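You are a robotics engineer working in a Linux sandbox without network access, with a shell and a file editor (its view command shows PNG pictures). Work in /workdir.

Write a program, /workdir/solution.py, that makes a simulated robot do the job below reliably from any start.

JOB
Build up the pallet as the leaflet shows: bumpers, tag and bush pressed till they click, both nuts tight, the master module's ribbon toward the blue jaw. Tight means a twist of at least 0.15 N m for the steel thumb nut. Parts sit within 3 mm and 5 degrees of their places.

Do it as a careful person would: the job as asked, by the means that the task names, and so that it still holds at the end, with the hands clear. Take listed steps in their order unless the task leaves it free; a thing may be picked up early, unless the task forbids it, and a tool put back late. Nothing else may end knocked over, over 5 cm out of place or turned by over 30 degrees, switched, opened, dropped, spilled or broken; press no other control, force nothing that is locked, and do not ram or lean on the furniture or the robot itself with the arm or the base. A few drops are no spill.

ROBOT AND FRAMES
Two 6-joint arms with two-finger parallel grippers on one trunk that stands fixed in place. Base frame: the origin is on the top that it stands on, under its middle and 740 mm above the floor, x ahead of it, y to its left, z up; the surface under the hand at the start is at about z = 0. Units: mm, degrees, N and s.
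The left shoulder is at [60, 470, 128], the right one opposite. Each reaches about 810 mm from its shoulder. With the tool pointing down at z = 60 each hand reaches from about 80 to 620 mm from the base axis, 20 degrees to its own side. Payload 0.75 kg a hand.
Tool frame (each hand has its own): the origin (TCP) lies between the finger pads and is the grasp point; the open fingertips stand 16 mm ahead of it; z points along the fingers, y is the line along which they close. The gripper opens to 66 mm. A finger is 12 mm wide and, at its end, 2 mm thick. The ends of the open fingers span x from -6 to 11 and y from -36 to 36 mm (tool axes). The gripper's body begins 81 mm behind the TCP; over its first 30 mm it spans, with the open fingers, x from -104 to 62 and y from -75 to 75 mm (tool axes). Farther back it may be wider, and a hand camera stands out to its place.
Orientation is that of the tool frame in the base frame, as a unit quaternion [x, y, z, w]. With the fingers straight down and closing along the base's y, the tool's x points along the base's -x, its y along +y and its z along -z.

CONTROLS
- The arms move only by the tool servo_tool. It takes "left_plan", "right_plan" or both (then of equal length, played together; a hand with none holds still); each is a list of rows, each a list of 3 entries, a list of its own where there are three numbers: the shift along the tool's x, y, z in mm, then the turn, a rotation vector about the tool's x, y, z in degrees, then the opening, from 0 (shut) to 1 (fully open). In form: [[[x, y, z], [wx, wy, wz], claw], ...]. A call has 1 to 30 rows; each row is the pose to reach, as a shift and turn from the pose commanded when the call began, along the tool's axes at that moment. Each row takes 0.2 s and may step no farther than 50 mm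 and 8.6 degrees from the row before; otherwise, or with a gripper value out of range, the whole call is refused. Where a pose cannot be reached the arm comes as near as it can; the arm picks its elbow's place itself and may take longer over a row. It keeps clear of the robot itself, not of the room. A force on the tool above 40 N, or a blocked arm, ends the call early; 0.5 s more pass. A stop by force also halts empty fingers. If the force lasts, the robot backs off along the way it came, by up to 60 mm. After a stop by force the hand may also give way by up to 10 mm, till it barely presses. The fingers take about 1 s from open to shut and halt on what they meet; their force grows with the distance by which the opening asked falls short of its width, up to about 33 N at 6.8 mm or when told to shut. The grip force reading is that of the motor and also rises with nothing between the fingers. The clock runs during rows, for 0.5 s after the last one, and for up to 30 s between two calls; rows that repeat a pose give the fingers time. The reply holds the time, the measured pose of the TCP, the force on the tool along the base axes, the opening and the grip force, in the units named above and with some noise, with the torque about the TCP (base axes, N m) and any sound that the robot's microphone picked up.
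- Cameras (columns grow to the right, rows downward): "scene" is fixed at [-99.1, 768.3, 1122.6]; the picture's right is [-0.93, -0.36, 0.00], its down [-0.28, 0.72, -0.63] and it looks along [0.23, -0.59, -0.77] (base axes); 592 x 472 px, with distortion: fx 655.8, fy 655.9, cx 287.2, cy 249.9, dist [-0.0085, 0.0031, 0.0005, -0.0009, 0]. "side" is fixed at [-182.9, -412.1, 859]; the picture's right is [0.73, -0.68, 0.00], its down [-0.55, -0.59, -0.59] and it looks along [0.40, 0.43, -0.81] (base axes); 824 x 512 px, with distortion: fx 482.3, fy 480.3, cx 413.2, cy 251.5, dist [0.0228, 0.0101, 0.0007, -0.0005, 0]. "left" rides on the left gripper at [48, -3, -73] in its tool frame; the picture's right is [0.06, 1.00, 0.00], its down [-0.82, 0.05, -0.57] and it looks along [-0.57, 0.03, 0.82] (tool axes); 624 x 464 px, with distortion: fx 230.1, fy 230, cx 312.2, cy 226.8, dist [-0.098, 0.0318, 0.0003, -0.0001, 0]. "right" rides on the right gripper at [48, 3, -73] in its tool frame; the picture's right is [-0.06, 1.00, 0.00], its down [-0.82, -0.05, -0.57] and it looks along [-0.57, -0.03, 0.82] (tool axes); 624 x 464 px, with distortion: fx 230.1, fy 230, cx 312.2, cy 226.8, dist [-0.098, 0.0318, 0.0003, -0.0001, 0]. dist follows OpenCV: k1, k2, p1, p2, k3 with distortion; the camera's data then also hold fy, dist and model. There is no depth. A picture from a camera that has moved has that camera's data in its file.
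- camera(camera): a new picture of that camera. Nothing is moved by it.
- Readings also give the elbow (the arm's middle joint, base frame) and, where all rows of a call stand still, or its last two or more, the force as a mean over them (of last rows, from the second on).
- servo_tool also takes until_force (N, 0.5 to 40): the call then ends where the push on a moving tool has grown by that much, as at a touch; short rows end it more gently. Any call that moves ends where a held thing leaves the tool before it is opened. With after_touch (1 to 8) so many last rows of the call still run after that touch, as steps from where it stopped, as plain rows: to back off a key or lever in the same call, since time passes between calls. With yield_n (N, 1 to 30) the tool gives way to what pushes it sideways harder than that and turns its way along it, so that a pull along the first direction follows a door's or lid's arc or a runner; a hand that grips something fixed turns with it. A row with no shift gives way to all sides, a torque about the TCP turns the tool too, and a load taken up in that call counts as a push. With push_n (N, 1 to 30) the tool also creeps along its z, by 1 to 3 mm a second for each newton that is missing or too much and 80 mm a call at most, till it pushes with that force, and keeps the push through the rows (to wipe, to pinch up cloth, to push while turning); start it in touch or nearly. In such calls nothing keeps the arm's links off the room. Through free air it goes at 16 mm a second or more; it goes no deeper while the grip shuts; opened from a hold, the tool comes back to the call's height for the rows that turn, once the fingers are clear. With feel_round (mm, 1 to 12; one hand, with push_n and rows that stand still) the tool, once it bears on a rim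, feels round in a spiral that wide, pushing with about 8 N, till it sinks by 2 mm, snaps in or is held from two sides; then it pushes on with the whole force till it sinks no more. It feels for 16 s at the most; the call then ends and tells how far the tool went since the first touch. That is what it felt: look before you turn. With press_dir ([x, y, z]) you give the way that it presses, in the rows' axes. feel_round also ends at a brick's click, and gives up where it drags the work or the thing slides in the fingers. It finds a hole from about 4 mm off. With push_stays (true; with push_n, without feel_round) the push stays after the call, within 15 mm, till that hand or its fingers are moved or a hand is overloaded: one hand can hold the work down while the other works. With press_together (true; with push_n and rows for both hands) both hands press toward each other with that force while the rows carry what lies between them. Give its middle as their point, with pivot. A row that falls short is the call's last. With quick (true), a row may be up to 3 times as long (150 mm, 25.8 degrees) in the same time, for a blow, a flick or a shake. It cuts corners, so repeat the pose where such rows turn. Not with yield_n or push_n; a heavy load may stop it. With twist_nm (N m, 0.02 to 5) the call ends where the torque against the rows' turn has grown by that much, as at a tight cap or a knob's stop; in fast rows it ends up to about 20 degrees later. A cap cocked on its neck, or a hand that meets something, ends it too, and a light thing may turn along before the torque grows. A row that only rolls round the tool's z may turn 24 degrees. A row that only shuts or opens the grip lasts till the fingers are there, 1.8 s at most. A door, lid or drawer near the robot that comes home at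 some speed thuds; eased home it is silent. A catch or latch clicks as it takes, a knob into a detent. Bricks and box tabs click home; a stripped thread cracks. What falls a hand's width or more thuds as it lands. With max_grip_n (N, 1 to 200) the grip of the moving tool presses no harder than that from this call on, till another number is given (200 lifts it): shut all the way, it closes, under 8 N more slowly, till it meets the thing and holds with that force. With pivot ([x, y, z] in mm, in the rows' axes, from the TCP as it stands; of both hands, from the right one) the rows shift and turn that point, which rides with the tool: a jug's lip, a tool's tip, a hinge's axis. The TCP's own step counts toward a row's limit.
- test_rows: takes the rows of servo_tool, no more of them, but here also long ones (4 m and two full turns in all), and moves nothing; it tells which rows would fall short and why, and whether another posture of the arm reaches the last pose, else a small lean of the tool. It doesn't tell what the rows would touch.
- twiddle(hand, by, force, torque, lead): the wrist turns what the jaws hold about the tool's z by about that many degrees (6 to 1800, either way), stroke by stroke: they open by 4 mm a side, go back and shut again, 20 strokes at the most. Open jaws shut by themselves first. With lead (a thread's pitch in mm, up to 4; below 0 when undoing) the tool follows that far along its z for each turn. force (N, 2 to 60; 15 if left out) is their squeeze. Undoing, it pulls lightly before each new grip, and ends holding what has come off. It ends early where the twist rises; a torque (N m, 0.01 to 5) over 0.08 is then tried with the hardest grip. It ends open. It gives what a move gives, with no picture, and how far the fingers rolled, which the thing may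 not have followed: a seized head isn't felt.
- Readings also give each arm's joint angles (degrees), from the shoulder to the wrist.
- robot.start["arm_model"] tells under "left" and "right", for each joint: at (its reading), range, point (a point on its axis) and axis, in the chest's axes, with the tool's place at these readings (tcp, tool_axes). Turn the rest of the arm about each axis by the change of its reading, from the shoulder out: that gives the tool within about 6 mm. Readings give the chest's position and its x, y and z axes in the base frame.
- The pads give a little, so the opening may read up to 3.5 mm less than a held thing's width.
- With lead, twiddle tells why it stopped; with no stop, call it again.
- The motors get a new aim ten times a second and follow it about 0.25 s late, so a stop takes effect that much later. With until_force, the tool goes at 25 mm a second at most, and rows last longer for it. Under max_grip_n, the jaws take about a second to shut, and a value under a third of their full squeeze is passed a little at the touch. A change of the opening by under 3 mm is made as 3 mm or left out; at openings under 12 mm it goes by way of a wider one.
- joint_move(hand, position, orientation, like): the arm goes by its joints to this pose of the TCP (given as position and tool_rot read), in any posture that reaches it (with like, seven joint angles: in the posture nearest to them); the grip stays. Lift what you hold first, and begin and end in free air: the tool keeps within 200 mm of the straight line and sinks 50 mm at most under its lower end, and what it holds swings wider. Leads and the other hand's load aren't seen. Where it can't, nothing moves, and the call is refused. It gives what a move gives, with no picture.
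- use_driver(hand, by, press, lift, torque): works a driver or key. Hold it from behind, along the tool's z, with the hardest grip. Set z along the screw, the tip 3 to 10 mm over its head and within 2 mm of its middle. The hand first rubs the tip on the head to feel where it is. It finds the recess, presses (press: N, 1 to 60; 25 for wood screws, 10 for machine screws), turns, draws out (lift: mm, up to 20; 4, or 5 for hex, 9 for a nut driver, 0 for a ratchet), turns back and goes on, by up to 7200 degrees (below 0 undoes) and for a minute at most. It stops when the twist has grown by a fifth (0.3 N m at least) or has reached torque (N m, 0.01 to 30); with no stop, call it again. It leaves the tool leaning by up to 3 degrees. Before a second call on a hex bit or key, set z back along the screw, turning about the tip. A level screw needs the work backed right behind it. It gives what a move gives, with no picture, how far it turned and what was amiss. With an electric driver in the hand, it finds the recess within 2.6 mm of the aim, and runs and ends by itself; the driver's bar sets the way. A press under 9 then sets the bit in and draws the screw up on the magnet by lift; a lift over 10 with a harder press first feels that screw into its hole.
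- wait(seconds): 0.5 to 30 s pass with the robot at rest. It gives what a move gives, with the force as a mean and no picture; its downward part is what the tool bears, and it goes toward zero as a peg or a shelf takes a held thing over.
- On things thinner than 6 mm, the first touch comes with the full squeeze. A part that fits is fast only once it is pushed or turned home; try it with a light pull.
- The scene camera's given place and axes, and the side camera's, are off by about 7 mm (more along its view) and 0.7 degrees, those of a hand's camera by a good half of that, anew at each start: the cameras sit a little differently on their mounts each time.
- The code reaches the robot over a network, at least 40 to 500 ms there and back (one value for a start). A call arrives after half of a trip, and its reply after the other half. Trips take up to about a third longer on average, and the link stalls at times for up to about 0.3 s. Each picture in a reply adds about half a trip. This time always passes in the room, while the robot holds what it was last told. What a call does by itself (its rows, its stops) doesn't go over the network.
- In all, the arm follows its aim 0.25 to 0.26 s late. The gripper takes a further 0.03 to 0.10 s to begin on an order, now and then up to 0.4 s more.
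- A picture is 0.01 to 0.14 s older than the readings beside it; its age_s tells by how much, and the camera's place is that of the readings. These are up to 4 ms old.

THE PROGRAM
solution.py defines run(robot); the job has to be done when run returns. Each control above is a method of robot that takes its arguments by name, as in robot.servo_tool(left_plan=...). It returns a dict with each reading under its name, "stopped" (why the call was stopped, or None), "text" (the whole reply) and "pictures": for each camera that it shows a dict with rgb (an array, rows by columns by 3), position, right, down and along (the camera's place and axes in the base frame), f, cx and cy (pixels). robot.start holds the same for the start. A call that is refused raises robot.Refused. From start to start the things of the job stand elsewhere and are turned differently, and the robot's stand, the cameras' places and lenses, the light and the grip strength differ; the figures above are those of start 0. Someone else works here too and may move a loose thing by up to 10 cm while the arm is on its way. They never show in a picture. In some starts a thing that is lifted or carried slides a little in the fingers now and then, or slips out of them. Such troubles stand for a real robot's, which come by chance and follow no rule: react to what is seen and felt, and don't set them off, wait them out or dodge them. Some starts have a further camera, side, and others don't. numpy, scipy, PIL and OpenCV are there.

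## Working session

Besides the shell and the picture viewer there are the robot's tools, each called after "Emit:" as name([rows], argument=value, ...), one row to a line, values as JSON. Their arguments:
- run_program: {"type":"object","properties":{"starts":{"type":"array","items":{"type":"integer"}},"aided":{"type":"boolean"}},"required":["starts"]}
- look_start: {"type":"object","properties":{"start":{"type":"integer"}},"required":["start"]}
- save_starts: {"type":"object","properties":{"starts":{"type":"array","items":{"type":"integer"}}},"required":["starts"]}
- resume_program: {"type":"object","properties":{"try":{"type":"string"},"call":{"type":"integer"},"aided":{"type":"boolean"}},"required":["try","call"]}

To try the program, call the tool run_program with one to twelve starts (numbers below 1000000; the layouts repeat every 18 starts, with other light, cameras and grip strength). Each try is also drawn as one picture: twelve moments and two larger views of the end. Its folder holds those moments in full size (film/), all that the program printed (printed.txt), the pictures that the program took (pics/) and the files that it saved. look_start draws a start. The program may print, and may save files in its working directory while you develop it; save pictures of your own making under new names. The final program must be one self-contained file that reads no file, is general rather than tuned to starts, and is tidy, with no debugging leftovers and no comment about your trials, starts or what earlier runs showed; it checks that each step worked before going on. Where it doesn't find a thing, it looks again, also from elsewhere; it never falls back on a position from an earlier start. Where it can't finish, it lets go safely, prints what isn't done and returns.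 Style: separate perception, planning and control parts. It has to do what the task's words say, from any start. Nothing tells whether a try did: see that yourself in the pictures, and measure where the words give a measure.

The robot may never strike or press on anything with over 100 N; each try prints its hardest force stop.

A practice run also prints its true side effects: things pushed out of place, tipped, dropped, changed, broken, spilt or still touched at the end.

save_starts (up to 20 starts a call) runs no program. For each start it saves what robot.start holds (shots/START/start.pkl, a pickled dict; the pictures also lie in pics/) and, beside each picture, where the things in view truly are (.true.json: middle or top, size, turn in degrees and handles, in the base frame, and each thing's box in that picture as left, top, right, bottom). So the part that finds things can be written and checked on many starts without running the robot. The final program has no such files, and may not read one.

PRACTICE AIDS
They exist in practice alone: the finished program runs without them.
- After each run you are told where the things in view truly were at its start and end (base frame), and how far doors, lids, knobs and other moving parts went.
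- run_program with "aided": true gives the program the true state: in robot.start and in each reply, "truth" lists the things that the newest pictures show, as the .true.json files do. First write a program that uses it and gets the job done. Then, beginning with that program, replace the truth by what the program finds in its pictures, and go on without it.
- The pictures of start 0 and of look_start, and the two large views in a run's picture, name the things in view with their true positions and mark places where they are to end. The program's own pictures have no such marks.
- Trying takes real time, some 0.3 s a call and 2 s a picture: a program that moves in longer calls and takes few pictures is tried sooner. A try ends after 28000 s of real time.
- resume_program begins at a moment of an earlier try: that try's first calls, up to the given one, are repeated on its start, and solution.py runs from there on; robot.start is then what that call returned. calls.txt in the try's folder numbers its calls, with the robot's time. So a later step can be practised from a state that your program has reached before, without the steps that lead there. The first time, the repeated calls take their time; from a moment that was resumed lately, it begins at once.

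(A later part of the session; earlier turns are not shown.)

```bash
cd /workdir; cat src/30_edges.py src/40_calibration.py src/45_views.py
```

```text
# ======================================================================================
# Perception: pictures, and fitting shapes to their edges
# ======================================================================================

def edge_field(image, blur, half_contrast=12.0):
    """The edges of a colour image as vectors at twice the angle of their normals. Their
    length nears 1 for all edges that are well above the given contrast."""
    dx, dy = (cv2.Sobel(image, cv2.CV_32F, k, 1 - k, scale=1 / 8) for k in (1, 0))
    xx, yy, xy = ((a * b).sum(2) for a, b in ((dx, dx), (dy, dy), (dx, dy)))
    field = np.dstack([xx - yy, 2 * xy]) / (xx + yy + half_contrast ** 2)[:, :, None]
    return cv2.GaussianBlur(field, (0, 0), blur)


def doubled(normals):
    x, y = normals.T
    return np.c_[x * x - y * y, 2 * x * y]


class Picture:
    """A picture with its lens. Camera axes: x to the right, y down, z along the view."""

    def __init__(self, data):
        self.rgb = np.asarray(data["rgb"])[:, :, :3]
        self.smooth = cv2.GaussianBlur(self.rgb.astype(np.float32), (0, 0), 0.6)
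        self.height, self.width = self.rgb.shape[:2]
        self.focal = np.array([data["f"], data.get("fy", data["f"])], float)
        self.centre = np.array([data["cx"], data["cy"]], float)
        self.dist = np.array(data.get("dist", np.zeros(5)), float)
        axes = np.array([data["right"], data["down"], data["along"]], float).T
        self.given = pose(data["position"], Rotation.from_matrix(axes).as_matrix())
        self.edges = edge_field(self.smooth, 0.7)

    def project(self, points):
        depth = np.maximum(points[:, 2], 1e-3)
        x, y = points[:, 0] / depth, points[:, 1] / depth
        k1, k2, p1, p2, k3 = self.dist
        r2 = x * x + y * y
        gain = 1 + np.minimum(r2, 4) * (k1 + np.minimum(r2, 4) * (k2 + np.minimum(r2, 4) * k3))
        return np.c_[x * gain + 2 * p1 * x * y + p2 * (r2 + 2 * x * x),
                     y * gain + p1 * (r2 + 2 * y * y) + 2 * p2 * x * y] * self.focal + self.centre

    def inside(self, pixels, border=3):
        return ((pixels > border) & (pixels < (self.width - 1 - border,
                                               self.height - 1 - border))).all(1)

    def rays(self, pixels):
        lens = np.array([[self.focal[0], 0, self.centre[0]], [0, self.focal[1], self.centre[1]],
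                         [0, 0, 1]])
        pixels = np.asarray(pixels, float).reshape(-1, 1, 2)
        criteria = (cv2.TERM_CRITERIA_COUNT, 30, 0)
        flat = cv2.undistortPointsIter(pixels, lens, self.dist, None, None, criteria)[:, 0]
        return np.c_[flat, np.ones(len(flat))]

    def colours(self, pixels):
        """The colours at a 2-D array of pixel places."""
        return cv2.remap(self.smooth, pixels.astype(np.float32), None, cv2.INTER_CUBIC,
                         borderMode=cv2.BORDER_REPLICATE)


class Outline:
    """The visible edge points of a shape, each with the picture's contrast across it."""

    STEP = 0.5

    def __init__(self, picture, shape, placed, others, reach, spacing=2.5):
        eye = inverse(placed)[:3, 3]
        points, tangents, numbers = shape.edge_points(eye, spacing / picture.focal[0])
        seen = carry(placed, points)
        keep = (seen[:, 2] > 15) & picture.inside(picture.project(seen))
        keep &= ~shape.hides(points, eye, -0.12)
        for other, where, margin in others:
            back = inverse(where)
            keep[keep] = ~other.hides(carry(back, seen[keep]), back[:3, 3], margin)
        self.faint = shape.contrast
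        self.points, self.numbers, seen = points[keep], numbers[keep], seen[keep]
        self.count = len(seen)
        if not self.count:
            return
        self.pixels = picture.project(seen)
        rates = np.stack([(picture.project(seen + 0.01 * axis) - self.pixels) * 100
                          for axis in placed[:3, :3].T], axis=2)
        along = np.einsum("nij,nj->ni", rates, tangents[keep])
        along /= np.linalg.norm(along, axis=1, keepdims=True) + 1e-9
        self.normals = np.c_[along[:, 1], -along[:, 0]]
        by_shift = np.einsum("ni,nij->nj", self.normals, rates)
        self.jacobian = np.c_[by_shift, np.cross(self.points, by_shift) * RAD]
        self.flow = np.concatenate([rates, np.cross(self.points[:, None], rates) * RAD], axis=2)
        self.half = int(reach / self.STEP) + 2
        offsets = np.arange(-self.half - 1, self.half + 2) * self.STEP
        grid = self.pixels[:, None] + offsets[None, :, None] * self.normals[:, None]
        profile = sum(picture.colours(grid + s * along[:, None]) for s in (-0.9, 0, 0.9)) / 3
        self.slope = profile[:, 2:] - profile[:, :-2]
        self.contrast = np.linalg.norm(self.slope, axis=2)

    def peaks(self):
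        """Offsets and strengths of the contrast's maxima; the strength is 0 elsewhere."""
        left, mid, right = self.contrast[:, :-2], self.contrast[:, 1:-1], self.contrast[:, 2:]
        found = (mid > left) & (mid >= right)
        fine = 0.5 * (left - right) / np.minimum(left - 2 * mid + right, -1e-6)
        offsets = (np.arange(1 - self.half, self.half) + np.where(found, fine, 0)) * self.STEP
        return offsets, np.where(found, mid, 0)

    def matches(self, expected, width):
        """For each point the edge that best fits its expected offset, and a weight for it."""
        offsets, strength = self.peaks()
        merit = strength * np.exp(-0.5 * ((offsets - expected[:, None]) / (1.5 * width)) ** 2)
        pick = np.arange(self.count), merit.argmax(1)
        offset, strength = offsets[pick], strength[pick]
        weight = strength ** 4 / (strength ** 4 + self.faint ** 4)
        return offset, weight / (1 + ((offset - expected) / width) ** 2) ** 2

    def evidence(self, width):
        """Normal equations for the twist that moves the points onto their edges. Each edge
        may lie a little to one side as a whole, which is left out of the evidence."""
        offset, weight = self.matches(np.zeros(self.count), width)
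        weight = weight / max(0.3, width / 2) ** 2
        J = self.jacobian
        members = (self.numbers[:, None] == np.unique(self.numbers)) * weight[:, None]
        shared = J.T @ members
        scaled = shared / (members.sum(0) + 1 / max(0.15, width / 5) ** 2)
        return (J.T @ (weight[:, None] * J) - scaled @ shared.T,
                J.T @ (weight * offset) - scaled @ (members.T @ offset))

    def support(self):
        """The share of the points that lie on an edge."""
        return float(self.matches(np.zeros(self.count), 1.0)[1].mean()) if self.count else 0.0


class Fit:
    """The pose of a shape in the camera's axes that best suits the picture and a first guess.
    `spread` is the covariance of the guess, as a twist in the shape's axes."""

    FEWEST = 12

    def __init__(self, picture, shape, guess, spread, others=()):
        self.pose, self.information = guess, np.zeros((6, 6))
        self.support, self.count = 0.0, 0
        self.outline = None
        trust = np.linalg.inv(spread)
        if not self._search(picture, shape, spread, others):
            return
        for width in (1.6, 1.0, 0.7, 0.55):
            outline = Outline(picture, shape, self.pose, others, 2 + 2 * width)
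            if outline.count < self.FEWEST:
                return
            self.information, pull = outline.evidence(width)
            pull += trust @ twist_between(self.pose, guess)
            self.pose = nudged(self.pose, np.linalg.solve(self.information + trust, pull))
        self.outline = Outline(picture, shape, self.pose, others, 3)
        self.support, self.count = self.outline.support(), self.outline.count
        self.spread = np.linalg.inv(self.information + trust)
        moved = twist_between(guess, self.pose)
        self.surprise = float(np.sqrt(moved @ trust @ moved))

    def _search(self, picture, shape, spread, others):
        """Tries many poses about the guess, in ever narrower rounds."""
        draws = np.random.default_rng(0).normal(size=(2500, 6))
        draws[0] = 0
        root = np.linalg.cholesky(spread)
        for scale in (1.2, 0.5, 0.22, 0.1):
            outline = Outline(picture, shape, self.pose, others, 1, 3.5)
            if outline.count < self.FEWEST / 2:
                return False
            wander = scale * np.sqrt(((outline.jacobian @ root) ** 2).sum(1).mean())
            if wander < 0.6:
                break
            field = cv2.GaussianBlur(picture.edges, (0, 0), max(0.3, wander / 7))
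            twists = scale * draws @ root.T
            pixels = outline.pixels + (twists @ outline.flow.reshape(-1, 6).T).reshape(
                len(twists), -1, 2)
            found = cv2.remap(field, pixels.astype(np.float32), None, cv2.INTER_LINEAR)
            merit = found.reshape(len(twists), -1) @ doubled(outline.normals).ravel()
            merit *= 1 - 0.006 * scale ** 2 * (draws ** 2).sum(1)
            self.pose = nudged(self.pose, twists[merit.argmax()])
        return True


def variances(*deviations):
    return np.diag(np.square(np.array(deviations, float)))


# ======================================================================================
# Perception: where the hands truly are
# ======================================================================================

class Calibration:
    """Joint offsets, sag and camera mount of both arms, and the pallet's place, from
    sightings of the pallet and of the fingers."""

    ARM_SPREAD = np.array([2.5, 1.5, 1.5, 4.5, 2.5, 3.5,        # joint offsets
                           0.5, 0.5,                            # sag of shoulder and elbow
                           2.6, 2.6, 5.0, 0.3, 0.3, 0.3])       # camera mount
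    SIZE = len(ARM_SPREAD)
    DRIFT = np.array([0.03, 0.04, 0.06, 0.1, 0.1, 0.1])
    READING_SPREAD = np.array([0.15, 0.15, 0.2, 0.05, 0.05, 0.05])

    def __init__(self, chains, mounts):
        self.chains, self.mounts = chains, mounts
        self.slots = {side: k * self.SIZE for k, side in enumerate(chains)}
        self.covariance = variances(*self.ARM_SPREAD, *self.ARM_SPREAD, 30, 30, 10)
        self.values = np.zeros(len(self.covariance))
        self.loosen(0)

    def loosen(self, slide, side=None):
        """Sums up the sightings so far, and allows that the pallet may since have slid by
        some millimetres and that the given arm's offsets may have drifted."""
        drift = np.zeros(len(self.values))
        drift[-3:] = slide, slide, 0.6 * slide
        if side:
            drift[self.slots[side]:self.slots[side] + 6] = self.DRIFT
        self.covariance = self.covariance + variances(*drift)
        self.prior, self.trust = self.values.copy(), np.linalg.inv(self.covariance)
        self.sightings = []

    @property
    def pallet(self):
        x, y, yaw = self.values[-3:]
        return flat_pose(x, y, 0, yaw)

    def expect_pallet(self, placed):
        self.prior[-3:] = self.values[-3:] = placed[0, 3], placed[1, 3], yaw_of(placed)

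    def _own(self, side):
        return self.values[self.slots[side]:self.slots[side] + self.SIZE]

    def _levers(self, side, angles):
        J = self.chains[side].forward(angles)[1]
        return -J[2, 1:3] / RAD / 300 - (1.5, 1.0)

    def offsets(self, side, angles):
        own = self._own(side)
        offsets = own[:6].copy()
        offsets[1:3] += own[6:8] * self._levers(side, angles)
        return offsets

    def tool(self, side, angles):
        return self.chains[side].place(angles + self.offsets(side, angles))

    def mount(self, side):
        return nudged(self.mounts[side], self._own(side)[8:])

    def camera(self, side, angles):
        return self.tool(side, angles) @ self.mount(side)

    def predict(self, side, angles):
        """The pallet (the tool, if no angles are given) in the camera's axes, how its twist
        depends on the values, and how it depends on a twist of the tool."""
        slot, rates = self.slots[side], np.zeros((6, len(self.values)))
        if angles is None:
            seen, by_tool = inverse(self.mount(side)), np.zeros((6, 6))
        else:
            T, J = self.chains[side].forward(angles + self.offsets(side, angles))
            seen = inverse(T @ self.mount(side)) @ self.pallet
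            by_tool = -twist_map(inverse(self.pallet) @ pose(T[:3, 3]))
            rates[:, slot:slot + 6] = by_tool @ J
            rates[:, slot + 6:slot + 8] = by_tool @ J[:, 1:3] * self._levers(side, angles)
            rates[:3, -3:-1] = self.pallet[:2, :3].T
            rates[5, -1] = 1
        rates[:, slot + 8:slot + 14] = -twist_map(inverse(seen))
        return seen, rates, by_tool

    def expectation(self, side, angles, looseness=3.0):
        """A first guess and its covariance for a Fit of the pallet or of the fingers."""
        seen, rates, by_tool = self.predict(side, angles)
        noise = by_tool @ np.diag((looseness * self.READING_SPREAD) ** 2) @ by_tool.T
        return seen, rates @ self.covariance @ rates.T + noise + 1e-4 * np.eye(6)

    def add(self, side, angles, fit):
        self.sightings.append((side, angles, fit.pose, fit.information))
        for _ in range(3):
            self._improve()

    def _improve(self):
        normal, pull = self.trust.copy(), self.trust @ (self.prior - self.values)
        for age, (side, angles, measured, information) in enumerate(reversed(self.sightings)):
            seen, rates, by_tool = self.predict(side, angles)
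            noise = variances(0.1, 0.1, 0.1, 0.03, 0.03, 0.03)
            if angles is not None:
                noise = by_tool @ np.diag((1 + age) * self.READING_SPREAD ** 2) @ by_tool.T
            weight = np.linalg.solve(np.eye(6) + information @ noise, information)
            normal += rates.T @ weight @ rates
            pull += rates.T @ weight @ twist_between(seen, measured)
        self.covariance = np.linalg.inv(normal)
        self.values += self.covariance @ pull


# ======================================================================================
# Perception: finding things in the picture of a hand's camera
# ======================================================================================

class View:
    """A hand camera's picture and where it was taken from."""

    def __init__(self, picture, calibration, side, angles, opening):
        self.picture, self.calibration = picture, calibration
        self.side, self.angles = side, angles
        self.fingers = gripper_shape(opening)

    @property
    def tool(self):
        return self.calibration.tool(self.side, self.angles)

    @property
    def camera(self):
        return self.calibration.camera(self.side, self.angles)

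    def in_the_way(self, things):
        """The fingers and the given (shape, pose) pairs, as a Fit takes them."""
        back = inverse(self.camera)
        return [(self.fingers, inverse(self.calibration.mount(self.side)), 1.0)] + [
            (shape, back @ placed, 1.2) for shape, placed in things]

    def fit(self, shape, guess, spread, things=()):
        """A Fit for a guess in the base frame; its result in that frame is `placed`."""
        fit = Fit(self.picture, shape, inverse(self.camera) @ guess, spread,
                  self.in_the_way(things))
        fit.placed = self.camera @ fit.pose
        return fit

    def support(self, shape, placed, things=()):
        """How well the picture bears out a shape at just this pose."""
        return Outline(self.picture, shape, inverse(self.camera) @ placed,
                       self.in_the_way(things), 3).support()

    def sight_fingers(self):
        fit = Fit(self.picture, self.fingers, *self.calibration.expectation(self.side, None))
        if fit.support > 0.5:
            self.calibration.add(self.side, None, fit)
        return fit

    def sight_pallet(self, shape, things=(), least=0.5):
        """Corrects the calibration by the pallet; tells whether it was where expected."""
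        fit = Fit(self.picture, shape, *self.calibration.expectation(self.side, self.angles),
                  self.in_the_way(things))
        seen = fit.support > least and fit.support * fit.count > 30
        if not seen or fit.surprise > 3: trace("pallet", self.side, fit.support, fit.count, fit.count and fit.surprise)  #dev
        if seen:
            self.calibration.add(self.side, self.angles, fit)
        return seen

    def shows(self, points):
        """The pixels of points in the base frame, and whether the fingers leave them free."""
        seen = carry(inverse(self.camera), points)
        pixels = self.picture.project(seen)
        free = (seen[:, 2] > 0.5 * np.hypot(seen[:, 0], seen[:, 1])) & self.picture.inside(pixels)
        mount = self.calibration.mount(self.side)
        free[free] = ~self.fingers.hides(carry(mount, seen[free]), mount[:3, 3], 2.0)
        return pixels, free

    def has_colours(self, kind, placed, hidden_counts=False):
        """Whether a part of this kind at this pose would explain the colours seen there."""
        def borne_out(paint):
            pixels, free = self.shows(carry(placed, paint.spots))
            if free.mean() < 0.7:
                return hidden_counts
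            free &= ~kind.shape.hides(paint.spots + (0, 0, 1.2), eye, 0.0)
            return free.sum() < 4 or paint.suits(
                np.median(self.picture.colours(pixels[None, free])[0], axis=0))

        eye = (inverse(placed) @ self.camera)[:3, 3]
        return all(borne_out(paint) for paint in kind.paints)


class TopView:
    """A view redrawn from above, true to scale on a level plane. Columns run along the
    base's x and rows along its y."""

    def __init__(self, view, height, pitch, centre=None, radius=300):
        eye = view.camera[:3, 3]
        if centre is None:
            centre, radius = eye[:2], min(radius, 1.25 * (eye[2] - height))
        self.pitch, self.corner = pitch, np.asarray(centre[:2]) - radius
        knots = np.linspace(0, 2 * radius, 81)
        x, y = np.meshgrid(self.corner[0] + knots, self.corner[1] + knots)
        pixels, free = view.shows(np.c_[x.ravel(), y.ravel(), np.full(x.size, height)])
        table = np.c_[pixels, free].reshape(81, 81, 3).astype(np.float32)
        at = np.arange(0, 2 * radius, pitch, dtype=np.float32) * np.float32(40 / radius)
        table = cv2.remap(table, *np.meshgrid(at, at), cv2.INTER_LINEAR)
        column, row, width, height = cv2.boundingRect((table[:, :, 2] > 0.6).astype(np.uint8))
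        table = table[row:row + max(height, 1), column:column + max(width, 1)]
        self.corner = self.place(row, column)
        self.valid = table[:, :, 2] > 0.6
        self.image = view.picture.colours(table[:, :, :2])

    def place(self, row, column):
        return self.corner + self.pitch * np.hstack([column, row])


def peaks_of(score, apart, most):
    """Rows and columns of the highest local maxima."""
    crest = cv2.dilate(score, np.ones((2 * apart + 1, 2 * apart + 1), np.uint8))
    rows, columns = np.nonzero((score == crest) & (score > 0))
    order = np.argsort(-score[rows, columns])[:most]
    return list(zip(rows[order], columns[order]))


def find_pallet(view, shape, least=0.72):
    """Looks for a dark square of the pallet's size and returns the best Fit there, if any."""
    top = TopView(view, DECK, 4.0, view.camera[:3, 3], 360)
    valid = top.valid.astype(np.float32)
    shade = np.log(top.image.max(2).clip(20, None))
    dark = np.tanh(4 * (np.percentile(shade[top.valid], 65) - 0.4 - shade)) * valid
    offsets = np.stack(np.meshgrid(*[np.arange(-36, 37) * top.pitch] * 2), axis=2)
    yaws, scores = np.arange(0, 90, 5), []
    for yaw in yaws:
        reach = np.abs(offsets @ turn((0, 0, yaw))[:2, :2]).max(2)
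        pattern = np.select([reach < 80, reach < 104], [1, -1], 0).astype(np.float32)
        scores.append(cv2.filter2D(dark, -1, pattern, borderType=cv2.BORDER_CONSTANT))
    scores = np.array(scores, np.float32)
    for row, column in peaks_of(scores.max(0), 15, 2):
        yaw = yaws[scores[:, row, column].argmax()]
        fits = [view.fit(shape, flat_pose(*top.place(row, column), 0, yaw + quarter),
                         variances(6, 6, 8, 3.5, 3.5, 2.5)) for quarter in (0, 90, 180, 270)]
        fits = [view.fit(shape, fit.placed, variances(2, 2, 3, 1.5, 1.5, 1)) for fit in fits]
        best = max(fits, key=lambda fit: fit.support)
        if best.support > least and best.count > 120:
            return best
    return None


def face_pattern(kind, yaw, pitch):
    """The edge field of a part's face as seen from above."""
    points, tangents, _ = kind.shape.edge_points(np.array([0, 0, 1e4]), 0.5e-4 * pitch)
    on_face = np.abs(points[:, 2] - kind.face) < 2.5
    spin = turn((0, 0, yaw))[:2, :2].T
    half = int(kind.radius / pitch) + 2
    cells = np.rint(points[on_face, :2] @ spin / pitch).astype(int) + half
    pattern = np.zeros((2 * half + 1, 2 * half + 1, 2), np.float32)
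    np.add.at(pattern, (cells[:, 1], cells[:, 0]), -doubled(tangents[on_face, :2] @ spin))
    return pattern / on_face.sum()


def likely_places(view, kind, floor, centre, radius):
    """Poses at which the edges of a kind's face match the picture, the best first."""
    pitch = max(0.8, (view.camera[2, 3] - floor) / 220)
    top = TopView(view, floor + kind.face, pitch, centre, radius)
    field = edge_field(top.image, 0.9, 7.0) * top.valid[:, :, None]
    step = np.clip(170 / kind.radius, 2.5, 12)
    yaws = np.linspace(0, 180, int(180 / step), endpoint=False) if kind.period else np.zeros(1)
    best = np.zeros(top.valid.shape, np.float32)
    best_yaw = best.copy()
    for yaw in yaws:
        pattern = face_pattern(kind, yaw, pitch)
        score = sum(cv2.filter2D(field[:, :, k], -1, pattern[:, :, k]) for k in (0, 1))
        best_yaw[score > best], best = yaw, np.maximum(best, score)
    return [flat_pose(*top.place(row, column), floor, best_yaw[row, column] + flip)
            for row, column in peaks_of(best * (best > 0.12), 5, 25)
            for flip in ((0, 180) if kind.period == 360 else (0,))]


def find_parts(view, kinds, floor=3.0, centre=None, radius=300):
    """The parts of the given kinds that stand upright at about the floor's height."""
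    found = []
    for kind in kinds:
        guesses = [guess for guess in likely_places(view, kind, floor, centre, radius)
                   if view.has_colours(kind, guess)]
        for guess in guesses[:6]:
            fit = view.fit(kind.shape, guess,
                           variances(1.5, 1.5, 2.5, 0.7, 0.7, 3 if kind.period else 0.1))
            if fit.support > kind.least and fit.count > 20 and view.has_colours(kind, fit.placed):
                found.append(Part(kind, fit.placed, fit.spread, fit.support))
    return without_overlaps(found)


def overlap(first, second):
    """Whether the middle of either part lies within the plan of the other."""
    def within(part, other):
        x, y, _ = np.abs(turn((0, 0, -bearing_of(other.pose))) @ (part.position - other.position))
        return x < other.kind.length / 2 + 3 and y < other.kind.breadth / 2 + 3
    return within(first, second) or within(second, first)


def without_overlaps(parts):
    kept = []
    for part in sorted(parts, key=lambda part: -part.merit):
        if not any(overlap(part, other) for other in kept):
            kept.append(part)
    return kept
```

```bash
cd /workdir; cat src/47_workplace.py src/50_planning.py
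```

```text
# ======================================================================================
# Perception: what is known of the workplace
# ======================================================================================

class Workplace:
    """The pallet with what is mounted on it, the loose parts, and where the table is bare."""

    BARE_CENTRE, BARE_RADIUS, BARE_PITCH = np.array([260.0, 0.0]), 240, 4.0
    LEAFLET_GAP = 170.0     # the leaflet stands at least this far behind the pallet's middle

    def __init__(self, calibration):
        self.calibration = calibration
        self.base_shape = pallet_shape()
        self.mounted = {}       # the pose of each step's part in the pallet's axes
        self.loose = []
        self.homes = []         # where parts stood at first
        self.pallet_known = True
        self.refused = []       # sides and tool poses at which an arm fell short
        cells = int(2 * self.BARE_RADIUS / self.BARE_PITCH)
        self.bare = np.zeros((cells, cells), bool)

    @property
    def pallet(self):
        return self.calibration.pallet

    def seat(self, step):
        if step.host is None:
            return self.pallet @ step.seat
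        return self.pallet @ self.mounted[step.host] @ inverse(step.host.seat) @ step.seat

    def mounted_things(self, *but):
        return [(step.kind.shape, self.pallet @ placed)
                for step, placed in self.mounted.items() if step not in but]

    def things(self, but=None):
        return ([(self.base_shape, self.pallet)] + self.mounted_things()
                + [(part.kind.shape, part.pose) for part in self.loose if part is not but])

    def over_pallet(self, position, margin=0.0):
        return np.abs(carry(inverse(self.pallet), position)[:2]).max() < 80 + margin

    def top_along(self, start, end, radius):
        """The height of the highest thing within the radius of a level way."""
        posts = [(part.position, part.kind.radius, part.top) for part in self.loose]
        posts += [((self.pallet @ placed)[:3, 3], step.kind.radius, placed[2, 3] + step.kind.height)
                  for step, placed in self.mounted.items()]
        posts += [(self.pallet[:3, 3], 115, 23)]
        posts += [(carry(self.pallet, (x, 0, 0)), 5, 50) for x in (-58, 58)]
        way, top = end[:2] - start[:2], 14.0
        for position, size, height in posts:
            share = np.clip((position[:2] - start[:2]) @ way / (way @ way + 1e-6), 0, 1)
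            if norm(start[:2] + share * way - position[:2]) < radius + size:
                top = max(top, height)
        return top

    # ---- the pallet and what is on it

    def see_pallet(self, view, extra=()):
        """Follows the pallet, which slides when it is pushed; tells whether it was seen."""
        for slide in (0.7, 5.0):
            self.calibration.loosen(slide)
            if view.sight_pallet(self.base_shape, self.mounted_things() + list(extra)):
                self.pallet_known = True
                return True
        self.pallet_known = False
        return False

    def find_pallet_anew(self, view):
        """Looks all over a picture for the pallet with what is mounted on it."""
        assembly = pallet_shape()
        for step, placed in self.mounted.items():
            assembly.add(step.kind.shape, placed)
        fit = find_pallet(view, assembly, 0.58)
        if fit:
            self.calibration.loosen(5.0)
            self.calibration.expect_pallet(fit.placed)
        return bool(fit) and self.see_pallet(view)

    def see_host(self, view, step, extra=()):
        """Measures where the part that carries a step's seat lies within its play."""
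        host = step.host
        fit = view.fit(host.kind.shape, self.pallet @ self.mounted[host],
                       variances(0.5, 0.5, 0.2, 0.1, 0.1, 0.5 if host.kind.period else 0.1),
                       self.mounted_things(host) + list(extra))
        trace("host", fit.support, fit.count, twist_between(self.pallet @ host.seat, fit.placed))  #dev
        if fit.support > host.kind.least and fit.count > 30:
            self.mount(host, fit.placed)

    def mount(self, step, placed):
        local = inverse(self.pallet) @ placed
        yaw = wrap(yaw_of(local), step.kind.period) if step.kind.period else 0.0
        self.mounted[step] = flat_pose(*local[:2, 3], step.seat[2, 3], yaw)

    def see_at_seat(self, view, step, height):
        """The step's part as it is seen at about this height over its seat, or None."""
        kind, things = step.kind, [(self.base_shape, self.pallet)] + self.mounted_things(step)
        spin = 2.0 if kind.period else 0.1
        guess = pose((0, 0, height)) @ self.seat(step)
        close, wide = (view.fit(kind.shape, guess, spread, things)
                       for spread in (variances(0.8, 0.8, 1.2, 1.5, 1.5, spin),
                                      variances(3, 3, 4, 9, 9, 2 * spin)))
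        trace("at seat", [(f.support, f.count, twist_between(self.seat(step), f.placed)) for f in (close, wide)])  #dev
        fit = wide if wide.support > max(close.support + 0.15, kind.least + 0.1) else close
        if fit.support > 0.65 * kind.least and (view.has_colours(kind, fit.placed, True)
                                                or view.has_colours(kind, guess, True)):
            return Part(kind, fit.placed, fit.spread, fit.support)
        return None

    # ---- loose parts

    def see_parts(self, view, kinds):
        """Notes the parts of these kinds that lie about; returns them."""
        found = [part for part in find_parts(view, kinds) if not self.over_pallet(part.position)
                 and part.position[0] < self.pallet[0, 3] + self.LEAFLET_GAP]
        found = [part for part in found if not any(
            overlap(part, old) and old.kind is not part.kind and old.merit > part.merit
            for old in self.loose)]
        self.loose = found + [old for old in self.loose
                              if not any(overlap(part, old) for part in found)]
        trace("found", [(p.kind.name[-6:], p.support) for p in found])  #dev
        return found

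    def see_again(self, view, part, slip):
        """Refines a part's pose, which may be off by `slip` more than thought; tells whether
        the part is still there."""
        kind = part.kind
        spread = part.spread + variances(slip, slip, slip / 2, slip / 6, slip / 6,
                                         slip / 2 if kind.period else 0.1)
        fit = view.fit(kind.shape, part.pose, spread, self.things(part))
        trace("again", kind.name, fit.support, fit.count, twist_between(part.pose, fit.placed))  #dev
        if fit.support < 0.72:
            rivals = find_parts(view, [kind], part.position[2], part.position, kind.radius + 25)
            if any(rival.support > fit.support + 0.1 and overlap(rival, part)
                   and norm(rival.position[:2] - fit.placed[:2, 3]) > 2 for rival in rivals):
                return False
        if fit.support < 0.9 * kind.least or not view.has_colours(kind, fit.placed, True):
            return False
        part.pose, part.spread, part.support = fit.placed, fit.spread, fit.support
        return True

    def see_held(self, view, held):
        """Measures how a part lies in the fingers; tells whether it is seen there."""
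        kind, things = held.kind, self.mounted_things()
        if held.support:
            support = view.support(kind.shape, view.tool @ held.pose, things)
            trace("still", support, held.support)  #dev
            if support > 0.78 * held.support:
                return True
        spin = 0.7 if kind.period else 0.1
        close, wide = (view.fit(kind.shape, view.tool @ held.squared(), spread, things)
                       for spread in (variances(0.9, 0.4, 0.9, 0.8, 2.5, spin),
                                      variances(3, 0.5, 3, 1.2, 10, spin)))
        fit = wide if wide.support > max(close.support + 0.06, kind.least) else close
        trace("held", [close.support, wide.support], fit.count, twist_between(view.tool @ held.meant, fit.placed))  #dev
        if fit.support < 0.7 * kind.least:
            return False
        held.pose, held.support = inverse(view.tool) @ fit.placed, fit.support
        return True

    def free_places(self, part):
        """The places from which parts have been taken and where there is room for this one."""
        return [home for home in self.homes
                if all(norm((home - other.position)[:2]) > other.kind.radius + part.kind.radius + 20
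                       for other in self.loose if other is not part)]

    # ---- the bare table

    def see_table(self, views):
        """Marks the cells that show the colour of the table behind the pallet."""
        tops = [TopView(view, 0, self.BARE_PITCH, self.BARE_CENTRE, self.BARE_RADIUS)
                for view in views]
        for top in tops:
            rows, columns = np.nonzero(top.valid)
            places = top.place(rows[:, None], columns[:, None])
            colours = top.image[top.valid]
            tints = colours / (colours.sum(1, keepdims=True) + 1)
            x, y = (places - self.pallet[:2, 3]).T
            beside = (np.abs(x) > 120) & (np.abs(x) < 160) & (np.abs(y) < 70)
            if beside.sum() > 40:
                alike = np.linalg.norm(tints - np.median(tints[beside], axis=0), axis=1) < 0.035
                alike &= colours.sum(1) > 0.65 * np.median(colours[beside].sum(1))
                self.bare[self._cells(places[alike])] = True

    def _cells(self, places):
        cells = np.rint((places - self.BARE_CENTRE + self.BARE_RADIUS) / self.BARE_PITCH)
        cells = cells.astype(int).clip(0, len(self.bare) - 1)
        return cells[..., 1], cells[..., 0]

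    def room_at(self, places):
        """How far the table is bare round these places."""
        bare = cv2.medianBlur(self.bare.astype(np.uint8), 3)
        room = cv2.distanceTransform(np.pad(bare[1:-1, 1:-1], 1), cv2.DIST_L2, 5)
        room = room[self._cells(places)] * self.BARE_PITCH
        for part in self.loose:
            room = np.minimum(room, np.linalg.norm(places - part.position[:2], axis=-1)
                              - part.kind.radius)
        return room


# ======================================================================================
# Planning: which hand takes which part where, and how it is turned
# ======================================================================================

PICK_GAP, RELEASE_GAP = 16.0, 11.0      # how much wider than a part the fingers open
NEVER = 1000.0                          # the cost of what can't be done


def grasp_on(kind, placed, grip):
    """The tool's pose for taking a part, turned by `grip` against it. A nut is held near the
    axis that the wrist rolls about, other parts in the middle of the fingertips."""
    middle = 1.5 if kind is NUT else TIP_X
    foot = carry(placed, (0, 0, kind.height / 2)) - (0, 0, kind.height / 2)
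    return flat_pose(*foot, yaw_of(placed) + grip) @ pose((middle, 0, kind.hold + TIP_Z)) @ DOWN


def grasp_across(kind, placed, grip, lean):
    """The tool's pose for taking a toppled part by its waist, leaning the way that it lies."""
    rotation = turn((0, 0, bearing_of(placed))) @ turn((0, lean, 0)) @ turn((0, 0, grip))
    waist = carry(placed, (0, 0, kind.waist))
    tips = 5.0 if tilt_of(placed) < 135 else 0.5
    return pose(waist, rotation) @ pose((TIP_X, 0, TIP_Z - tips)) @ DOWN


def equal_turns(kind):
    return np.arange(0, 360, kind.period or 15)


def finger_points(opening):
    """Points round the lower part of both fingers, in the tool's axes."""
    return np.array([(x, side * (opening / 2 + y), TIP_Z - up)
                     for up in (0, 7, 14, 22, 32, 45) for side in (1, -1)
                     for x in (-1.5 - 0.37 * up, TIP_X, 8.4 + 0.2 * up)
                     for y in (0.1 * up, 2 + 0.44 * up)])


def likeliest_offset(stalls):
    """Where a seat most likely lies from where it is seen, given the offsets at which a part
    didn't go in."""
    places = np.array(list(itertools.product(np.arange(-8, 9) * 0.3, repeat=2)))
    chance = np.exp(-0.5 * (places ** 2).sum(1) / 1.0 ** 2)
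    for stall in stalls:
        chance *= 1 - 0.6 * np.exp(-0.5 * ((places - stall) ** 2).sum(1) / 0.6 ** 2)
    return places[chance.argmax()]


class Transfer:
    """A hand takes a part, whose axes are first turned by `source_turn`, with the given grip
    and lean. It goes to a step's seat, turned by `seat_turn`, or else to a spot on the table."""

    def __init__(self, cost, side, part, grip, source_turn, step=None, seat_turn=0.0, spot=None,
                 lean=0.0):
        self.cost, self.side, self.part, self.grip, self.lean = cost, side, part, grip, lean
        self.source_turn, self.step, self.seat_turn, self.spot = source_turn, step, seat_turn, spot

    @property
    def source(self):
        return self.part.pose @ flat_pose(0, 0, 0, self.source_turn)

    @property
    def grasp(self):
        if self.part.toppled:
            return grasp_across(self.part.kind, self.source, self.grip, self.lean)
        return grasp_on(self.part.kind, self.source, self.grip)


class Planner:
    BODY = np.array([(x, y, -81) for x in np.linspace(-104, 75, 7) for y in np.linspace(-75, 75, 7)])
    LEANS = ((0, 0, 43), (0, 32, 43), (180, 0, 32), (180, 43, 32))  # grip, at pick, at set-down

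    def __init__(self, workplace, chains):
        self.workplace, self.chains = workplace, chains

    def strain(self, side, tool, least_slack=0.0):
        """A cost for how near a pose comes to the arm's limits, the robot or the leaflet."""
        chain = self.chains[side]
        roll = abs(wrap(yaw_of(tool @ DOWN) - chain.heading(tool[:3, 3])))
        slack = chain.slack(pose((0, 0, 12)) @ tool)
        if roll > 166 or slack < least_slack:
            return NEVER
        body = carry(tool, self.BODY)
        behind = body - self.workplace.pallet[:3, 3]
        gaps = [np.linalg.norm(body[:, :2], axis=1).min() - 45,
                chain.span(tool[:3, 3]) - 138 - 50 * np.sin(min(roll, 90) * RAD),
                (self.workplace.LEAFLET_GAP + 0.3 * body[:, 2] - behind[:, 0]
                 + np.maximum(np.abs(behind[:, 1]) - 260, 0)).min()]
        gaps += [-10 for other, there in self.workplace.refused if other == side
                 and norm(there[:2, 3] - tool[:2, 3]) < 25
                 and abs(yaw_of(there @ inverse(tool))) < 20]
        return (2 * sum(max(10 - gap, 0) for gap in gaps) + 0.3 * max(roll - 150, 0)
                + 0.3 * max(40 - slack, 0) + 0.01 * (600 - slack))

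    def crowding(self, tool, opening, things):
        """A cost for how near the open fingers come to other things."""
        points = carry(tool, finger_points(opening))
        gap = min([shape.clearance(carry(inverse(placed), points)).min()
                   for shape, placed in things if norm(placed[:2, 3] - tool[:2, 3]) < 170] + [99])
        return 2 * max(6 - gap, 0) + 10 * max(1 - gap, 0)

    def grasp_costs(self, side, kind, placed, grip, gap, things, least_slack=0.0):
        """The cost of holding a part at a pose, for each turn that leaves it the same."""
        costs = []
        for angle in equal_turns(kind):
            tool = grasp_on(kind, placed @ flat_pose(0, 0, 0, angle), grip)
            cost = self.strain(side, tool, least_slack)
            if cost < NEVER:
                cost += self.crowding(tool, min(kind.width + gap, FULL_OPENING), things)
            costs.append(cost)
        return np.array(costs)

    def seat_costs(self, side, step, grip):
        """As above at a seat, where the camera should stand over the pallet's middle."""
        kind, seat = step.kind, self.workplace.seat(step)
        costs = self.grasp_costs(side, kind, seat, grip, RELEASE_GAP,
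                                 self.workplace.mounted_things(step, step.host), 10)
        entry = pose((0, 0, step.entry - seat[2, 3])) @ grasp_on(kind, seat, grip)
        costs += NEVER * (self.chains[side].slack(entry) < 10)
        x, y = step.seat[:2, 3]
        askew = np.abs(wrap(equal_turns(kind) + grip - np.arctan2(y, x) / RAD))
        return costs + askew * (0.08 if np.hypot(x, y) > 30 else 0.0)

    def pick_costs(self, side, part, grip):
        return self.grasp_costs(side, part.kind, part.pose, grip, PICK_GAP,
                                self.workplace.things(part))

    def ways(self, kind):
        return [(side, grip) for side in self.chains
                for grip in ((0, 180) if kind.period == 360 else (0,))]

    def next_transfer(self, steps):
        """The easiest transfer that does one of the steps, or else prepares it; or None."""
        kind = steps[0].kind
        parts = [part for part in self.workplace.loose if part.kind is kind]
        if parts and all(part.toppled for part in parts):
            return self.righting(max(parts, key=lambda part: part.support))
        parts = [part for part in parts if not part.toppled]
        turns, direct = equal_turns(kind), []
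        picks = {(part, way): self.pick_costs(way[0], part, way[1]) + 10 * (1 - part.support)
                 for part in parts for way in self.ways(kind)}
        seats = {(step, way): self.seat_costs(way[0], step, way[1])
                 for step in steps for way in self.ways(kind)}
        for (part, way), pick in picks.items():
            if self.workplace.over_pallet(part.position):
                pick = pick + NEVER         # it may sit askew there; the table squares it
            for step in steps:
                swing = (yaw_of(self.workplace.seat(step)) + turns[None]
                         - yaw_of(part.pose) - turns[:, None])
                costs = pick[:, None] + seats[step, way][None] + 0.015 * np.abs(wrap(swing))
                first, second = np.unravel_index(costs.argmin(), costs.shape)
                direct.append(Transfer(costs.min(), way[0], part, way[1], turns[first], step,
                                       turns[second]))
        best = min(direct, key=lambda transfer: transfer.cost, default=None)
        if best is None or best.cost < 60:
            return best
        onward = {way: min(seats[step, way].min() for step in steps) for way in self.ways(kind)}
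        relay = self.relay(kind, picks, onward)
        best = relay if relay and relay.cost + 25 < best.cost else best
        return best if best.cost < NEVER else None

    def stance(self, step):
        """The hand that best gets at a mounted part, and how it is turned against the seat."""
        costs = {side: self.seat_costs(side, step, 0) for side in self.chains}
        side = min(costs, key=lambda side: costs[side].min())
        return side, equal_turns(step.kind)[costs[side].argmin()]

    def relay(self, kind, picks, onward):
        """The easiest transfer to a bare spot from which a hand can go on to a seat."""
        things, turns, best = self.workplace.things(), equal_turns(kind), None
        for spot, tightness in self.bare_spots(kind):
            there = {(side, grip): self.grasp_costs(side, kind, spot, grip, PICK_GAP, things)
                     for side, grip in onward}
            rest = tightness + min(there[way].min() + onward[way] for way in onward)
            for (part, way), pick in picks.items():
                cost = pick.min() + there[way].min() + rest
                if best is None or cost < best.cost:
                    best = Transfer(cost, way[0], part, way[1], turns[pick.argmin()],
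                                    spot=spot @ flat_pose(0, 0, 0, turns[there[way].argmin()]))
        return best

    def leaning_cost(self, side, tool, part):
        """The cost of holding a toppled part with a tool that may lean."""
        corners = carry(tool, self.BODY[[0, 6, -1, -7]])
        room = min(min(a[2], b[2]) - self.workplace.top_along(a, b, 25)
                   for a, b in zip(corners, np.roll(corners, 1, 0)))
        cost = self.strain(side, tool, 10) + NEVER * (room < 4) + 2 * max(12 - room, 0)
        if cost < NEVER:
            cost += self.crowding(tool, part.kind.width + PICK_GAP, self.workplace.things(part))
        return cost

    def righting(self, part):
        """The transfer that brings a toppled part nearest to upright: the tool takes it leaning
        one way and sets it down, where a part has stood before, leaning the other way."""
        kind, options = part.kind, []
        tilt = min(kind.falls, key=lambda fall: abs(fall - tilt_of(part.pose)))
        next_rest = max([0] + [fall for fall in kind.falls if fall < tilt])
        for side, (grip, lean, back) in itertools.product(self.chains, self.LEANS):
            picks = [Transfer(0, side, part, grip, spin, lean=lean)
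                     for spin in (equal_turns(kind) if tilt == 180 else [0])]
            pick = self.easiest([(self.leaning_cost(side, pick.grasp, part), pick, pick.grasp)
                                 for pick in picks])
            if pick is None:
                continue
            left = max(tilt - lean - back, 0)
            cost = pick.cost + 0.3 * (lean + left) + 60 * (left > 25) + 200 * (left > next_rest + 25)
            for place, bearing in itertools.product(self.workplace.free_places(part),
                                                    range(0, 360, 30)):
                spot = kind.lying(*place, bearing, left)
                tool = spot @ inverse(pick.source) @ pick.grasp
                options.append((cost + self.leaning_cost(side, tool, part),
                                Transfer(0, side, part, grip, pick.source_turn, spot=spot, lean=lean),
                                tool))
        return self.easiest(options)

    def easiest(self, options):
        """Of (cost, transfer, tool pose) triples, the cheapest transfer that can be done."""
        for cost, transfer, tool in sorted(options, key=lambda option: option[0]):
            if cost < NEVER and self.chains[transfer.side].reaches(tool):
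                transfer.cost = cost
                return transfer
        return None

    def bare_spots(self, kind):
        """Poses on the bare table within both hands' reach, each with a cost for tightness."""
        x, y = np.meshgrid(np.arange(110, 420, 8.0), np.arange(-120, 121, 8.0))
        places = np.c_[x.ravel(), y.ravel()]
        slack = np.array([min(chain.slack(hand_pose((*place, 45), 0))
                              for chain in self.chains.values()) for place in places])
        places, slack = places[slack > 5], slack[slack > 5]
        wide = min(kind.width + PICK_GAP, FULL_OPENING) / 2 + 4
        outline = np.array([(i * kind.length / 2, j * kind.breadth / 2, 0)
                            for i in np.linspace(-1, 1, 9) for j in (-1, 0, 1)]
                           + [(i, j * wide, 0) for i in (-6, 6) for j in (-1, 1)])
        spots = []
        for yaw in range(0, kind.period or 1, 15):
            if kind.period:
                room = self.workplace.room_at(
                    places[:, None] + carry(flat_pose(0, 0, 0, yaw), outline)[:, :2]).min(1)
            else:
                room = self.workplace.room_at(places) - wide
            tightness = 2 * np.maximum(16 - room, 0) + NEVER * (room < 4)
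            rank = (tightness + 0.3 * np.maximum(40 - slack, 0)
                    + np.maximum(165 - np.linalg.norm(places, axis=1), 0))
            spots += [(flat_pose(*places[k], 0, yaw), tightness[k])
                      for k in np.argsort(rank)[:3 if kind.period else 8] if rank[k] < NEVER]
        return spots
```

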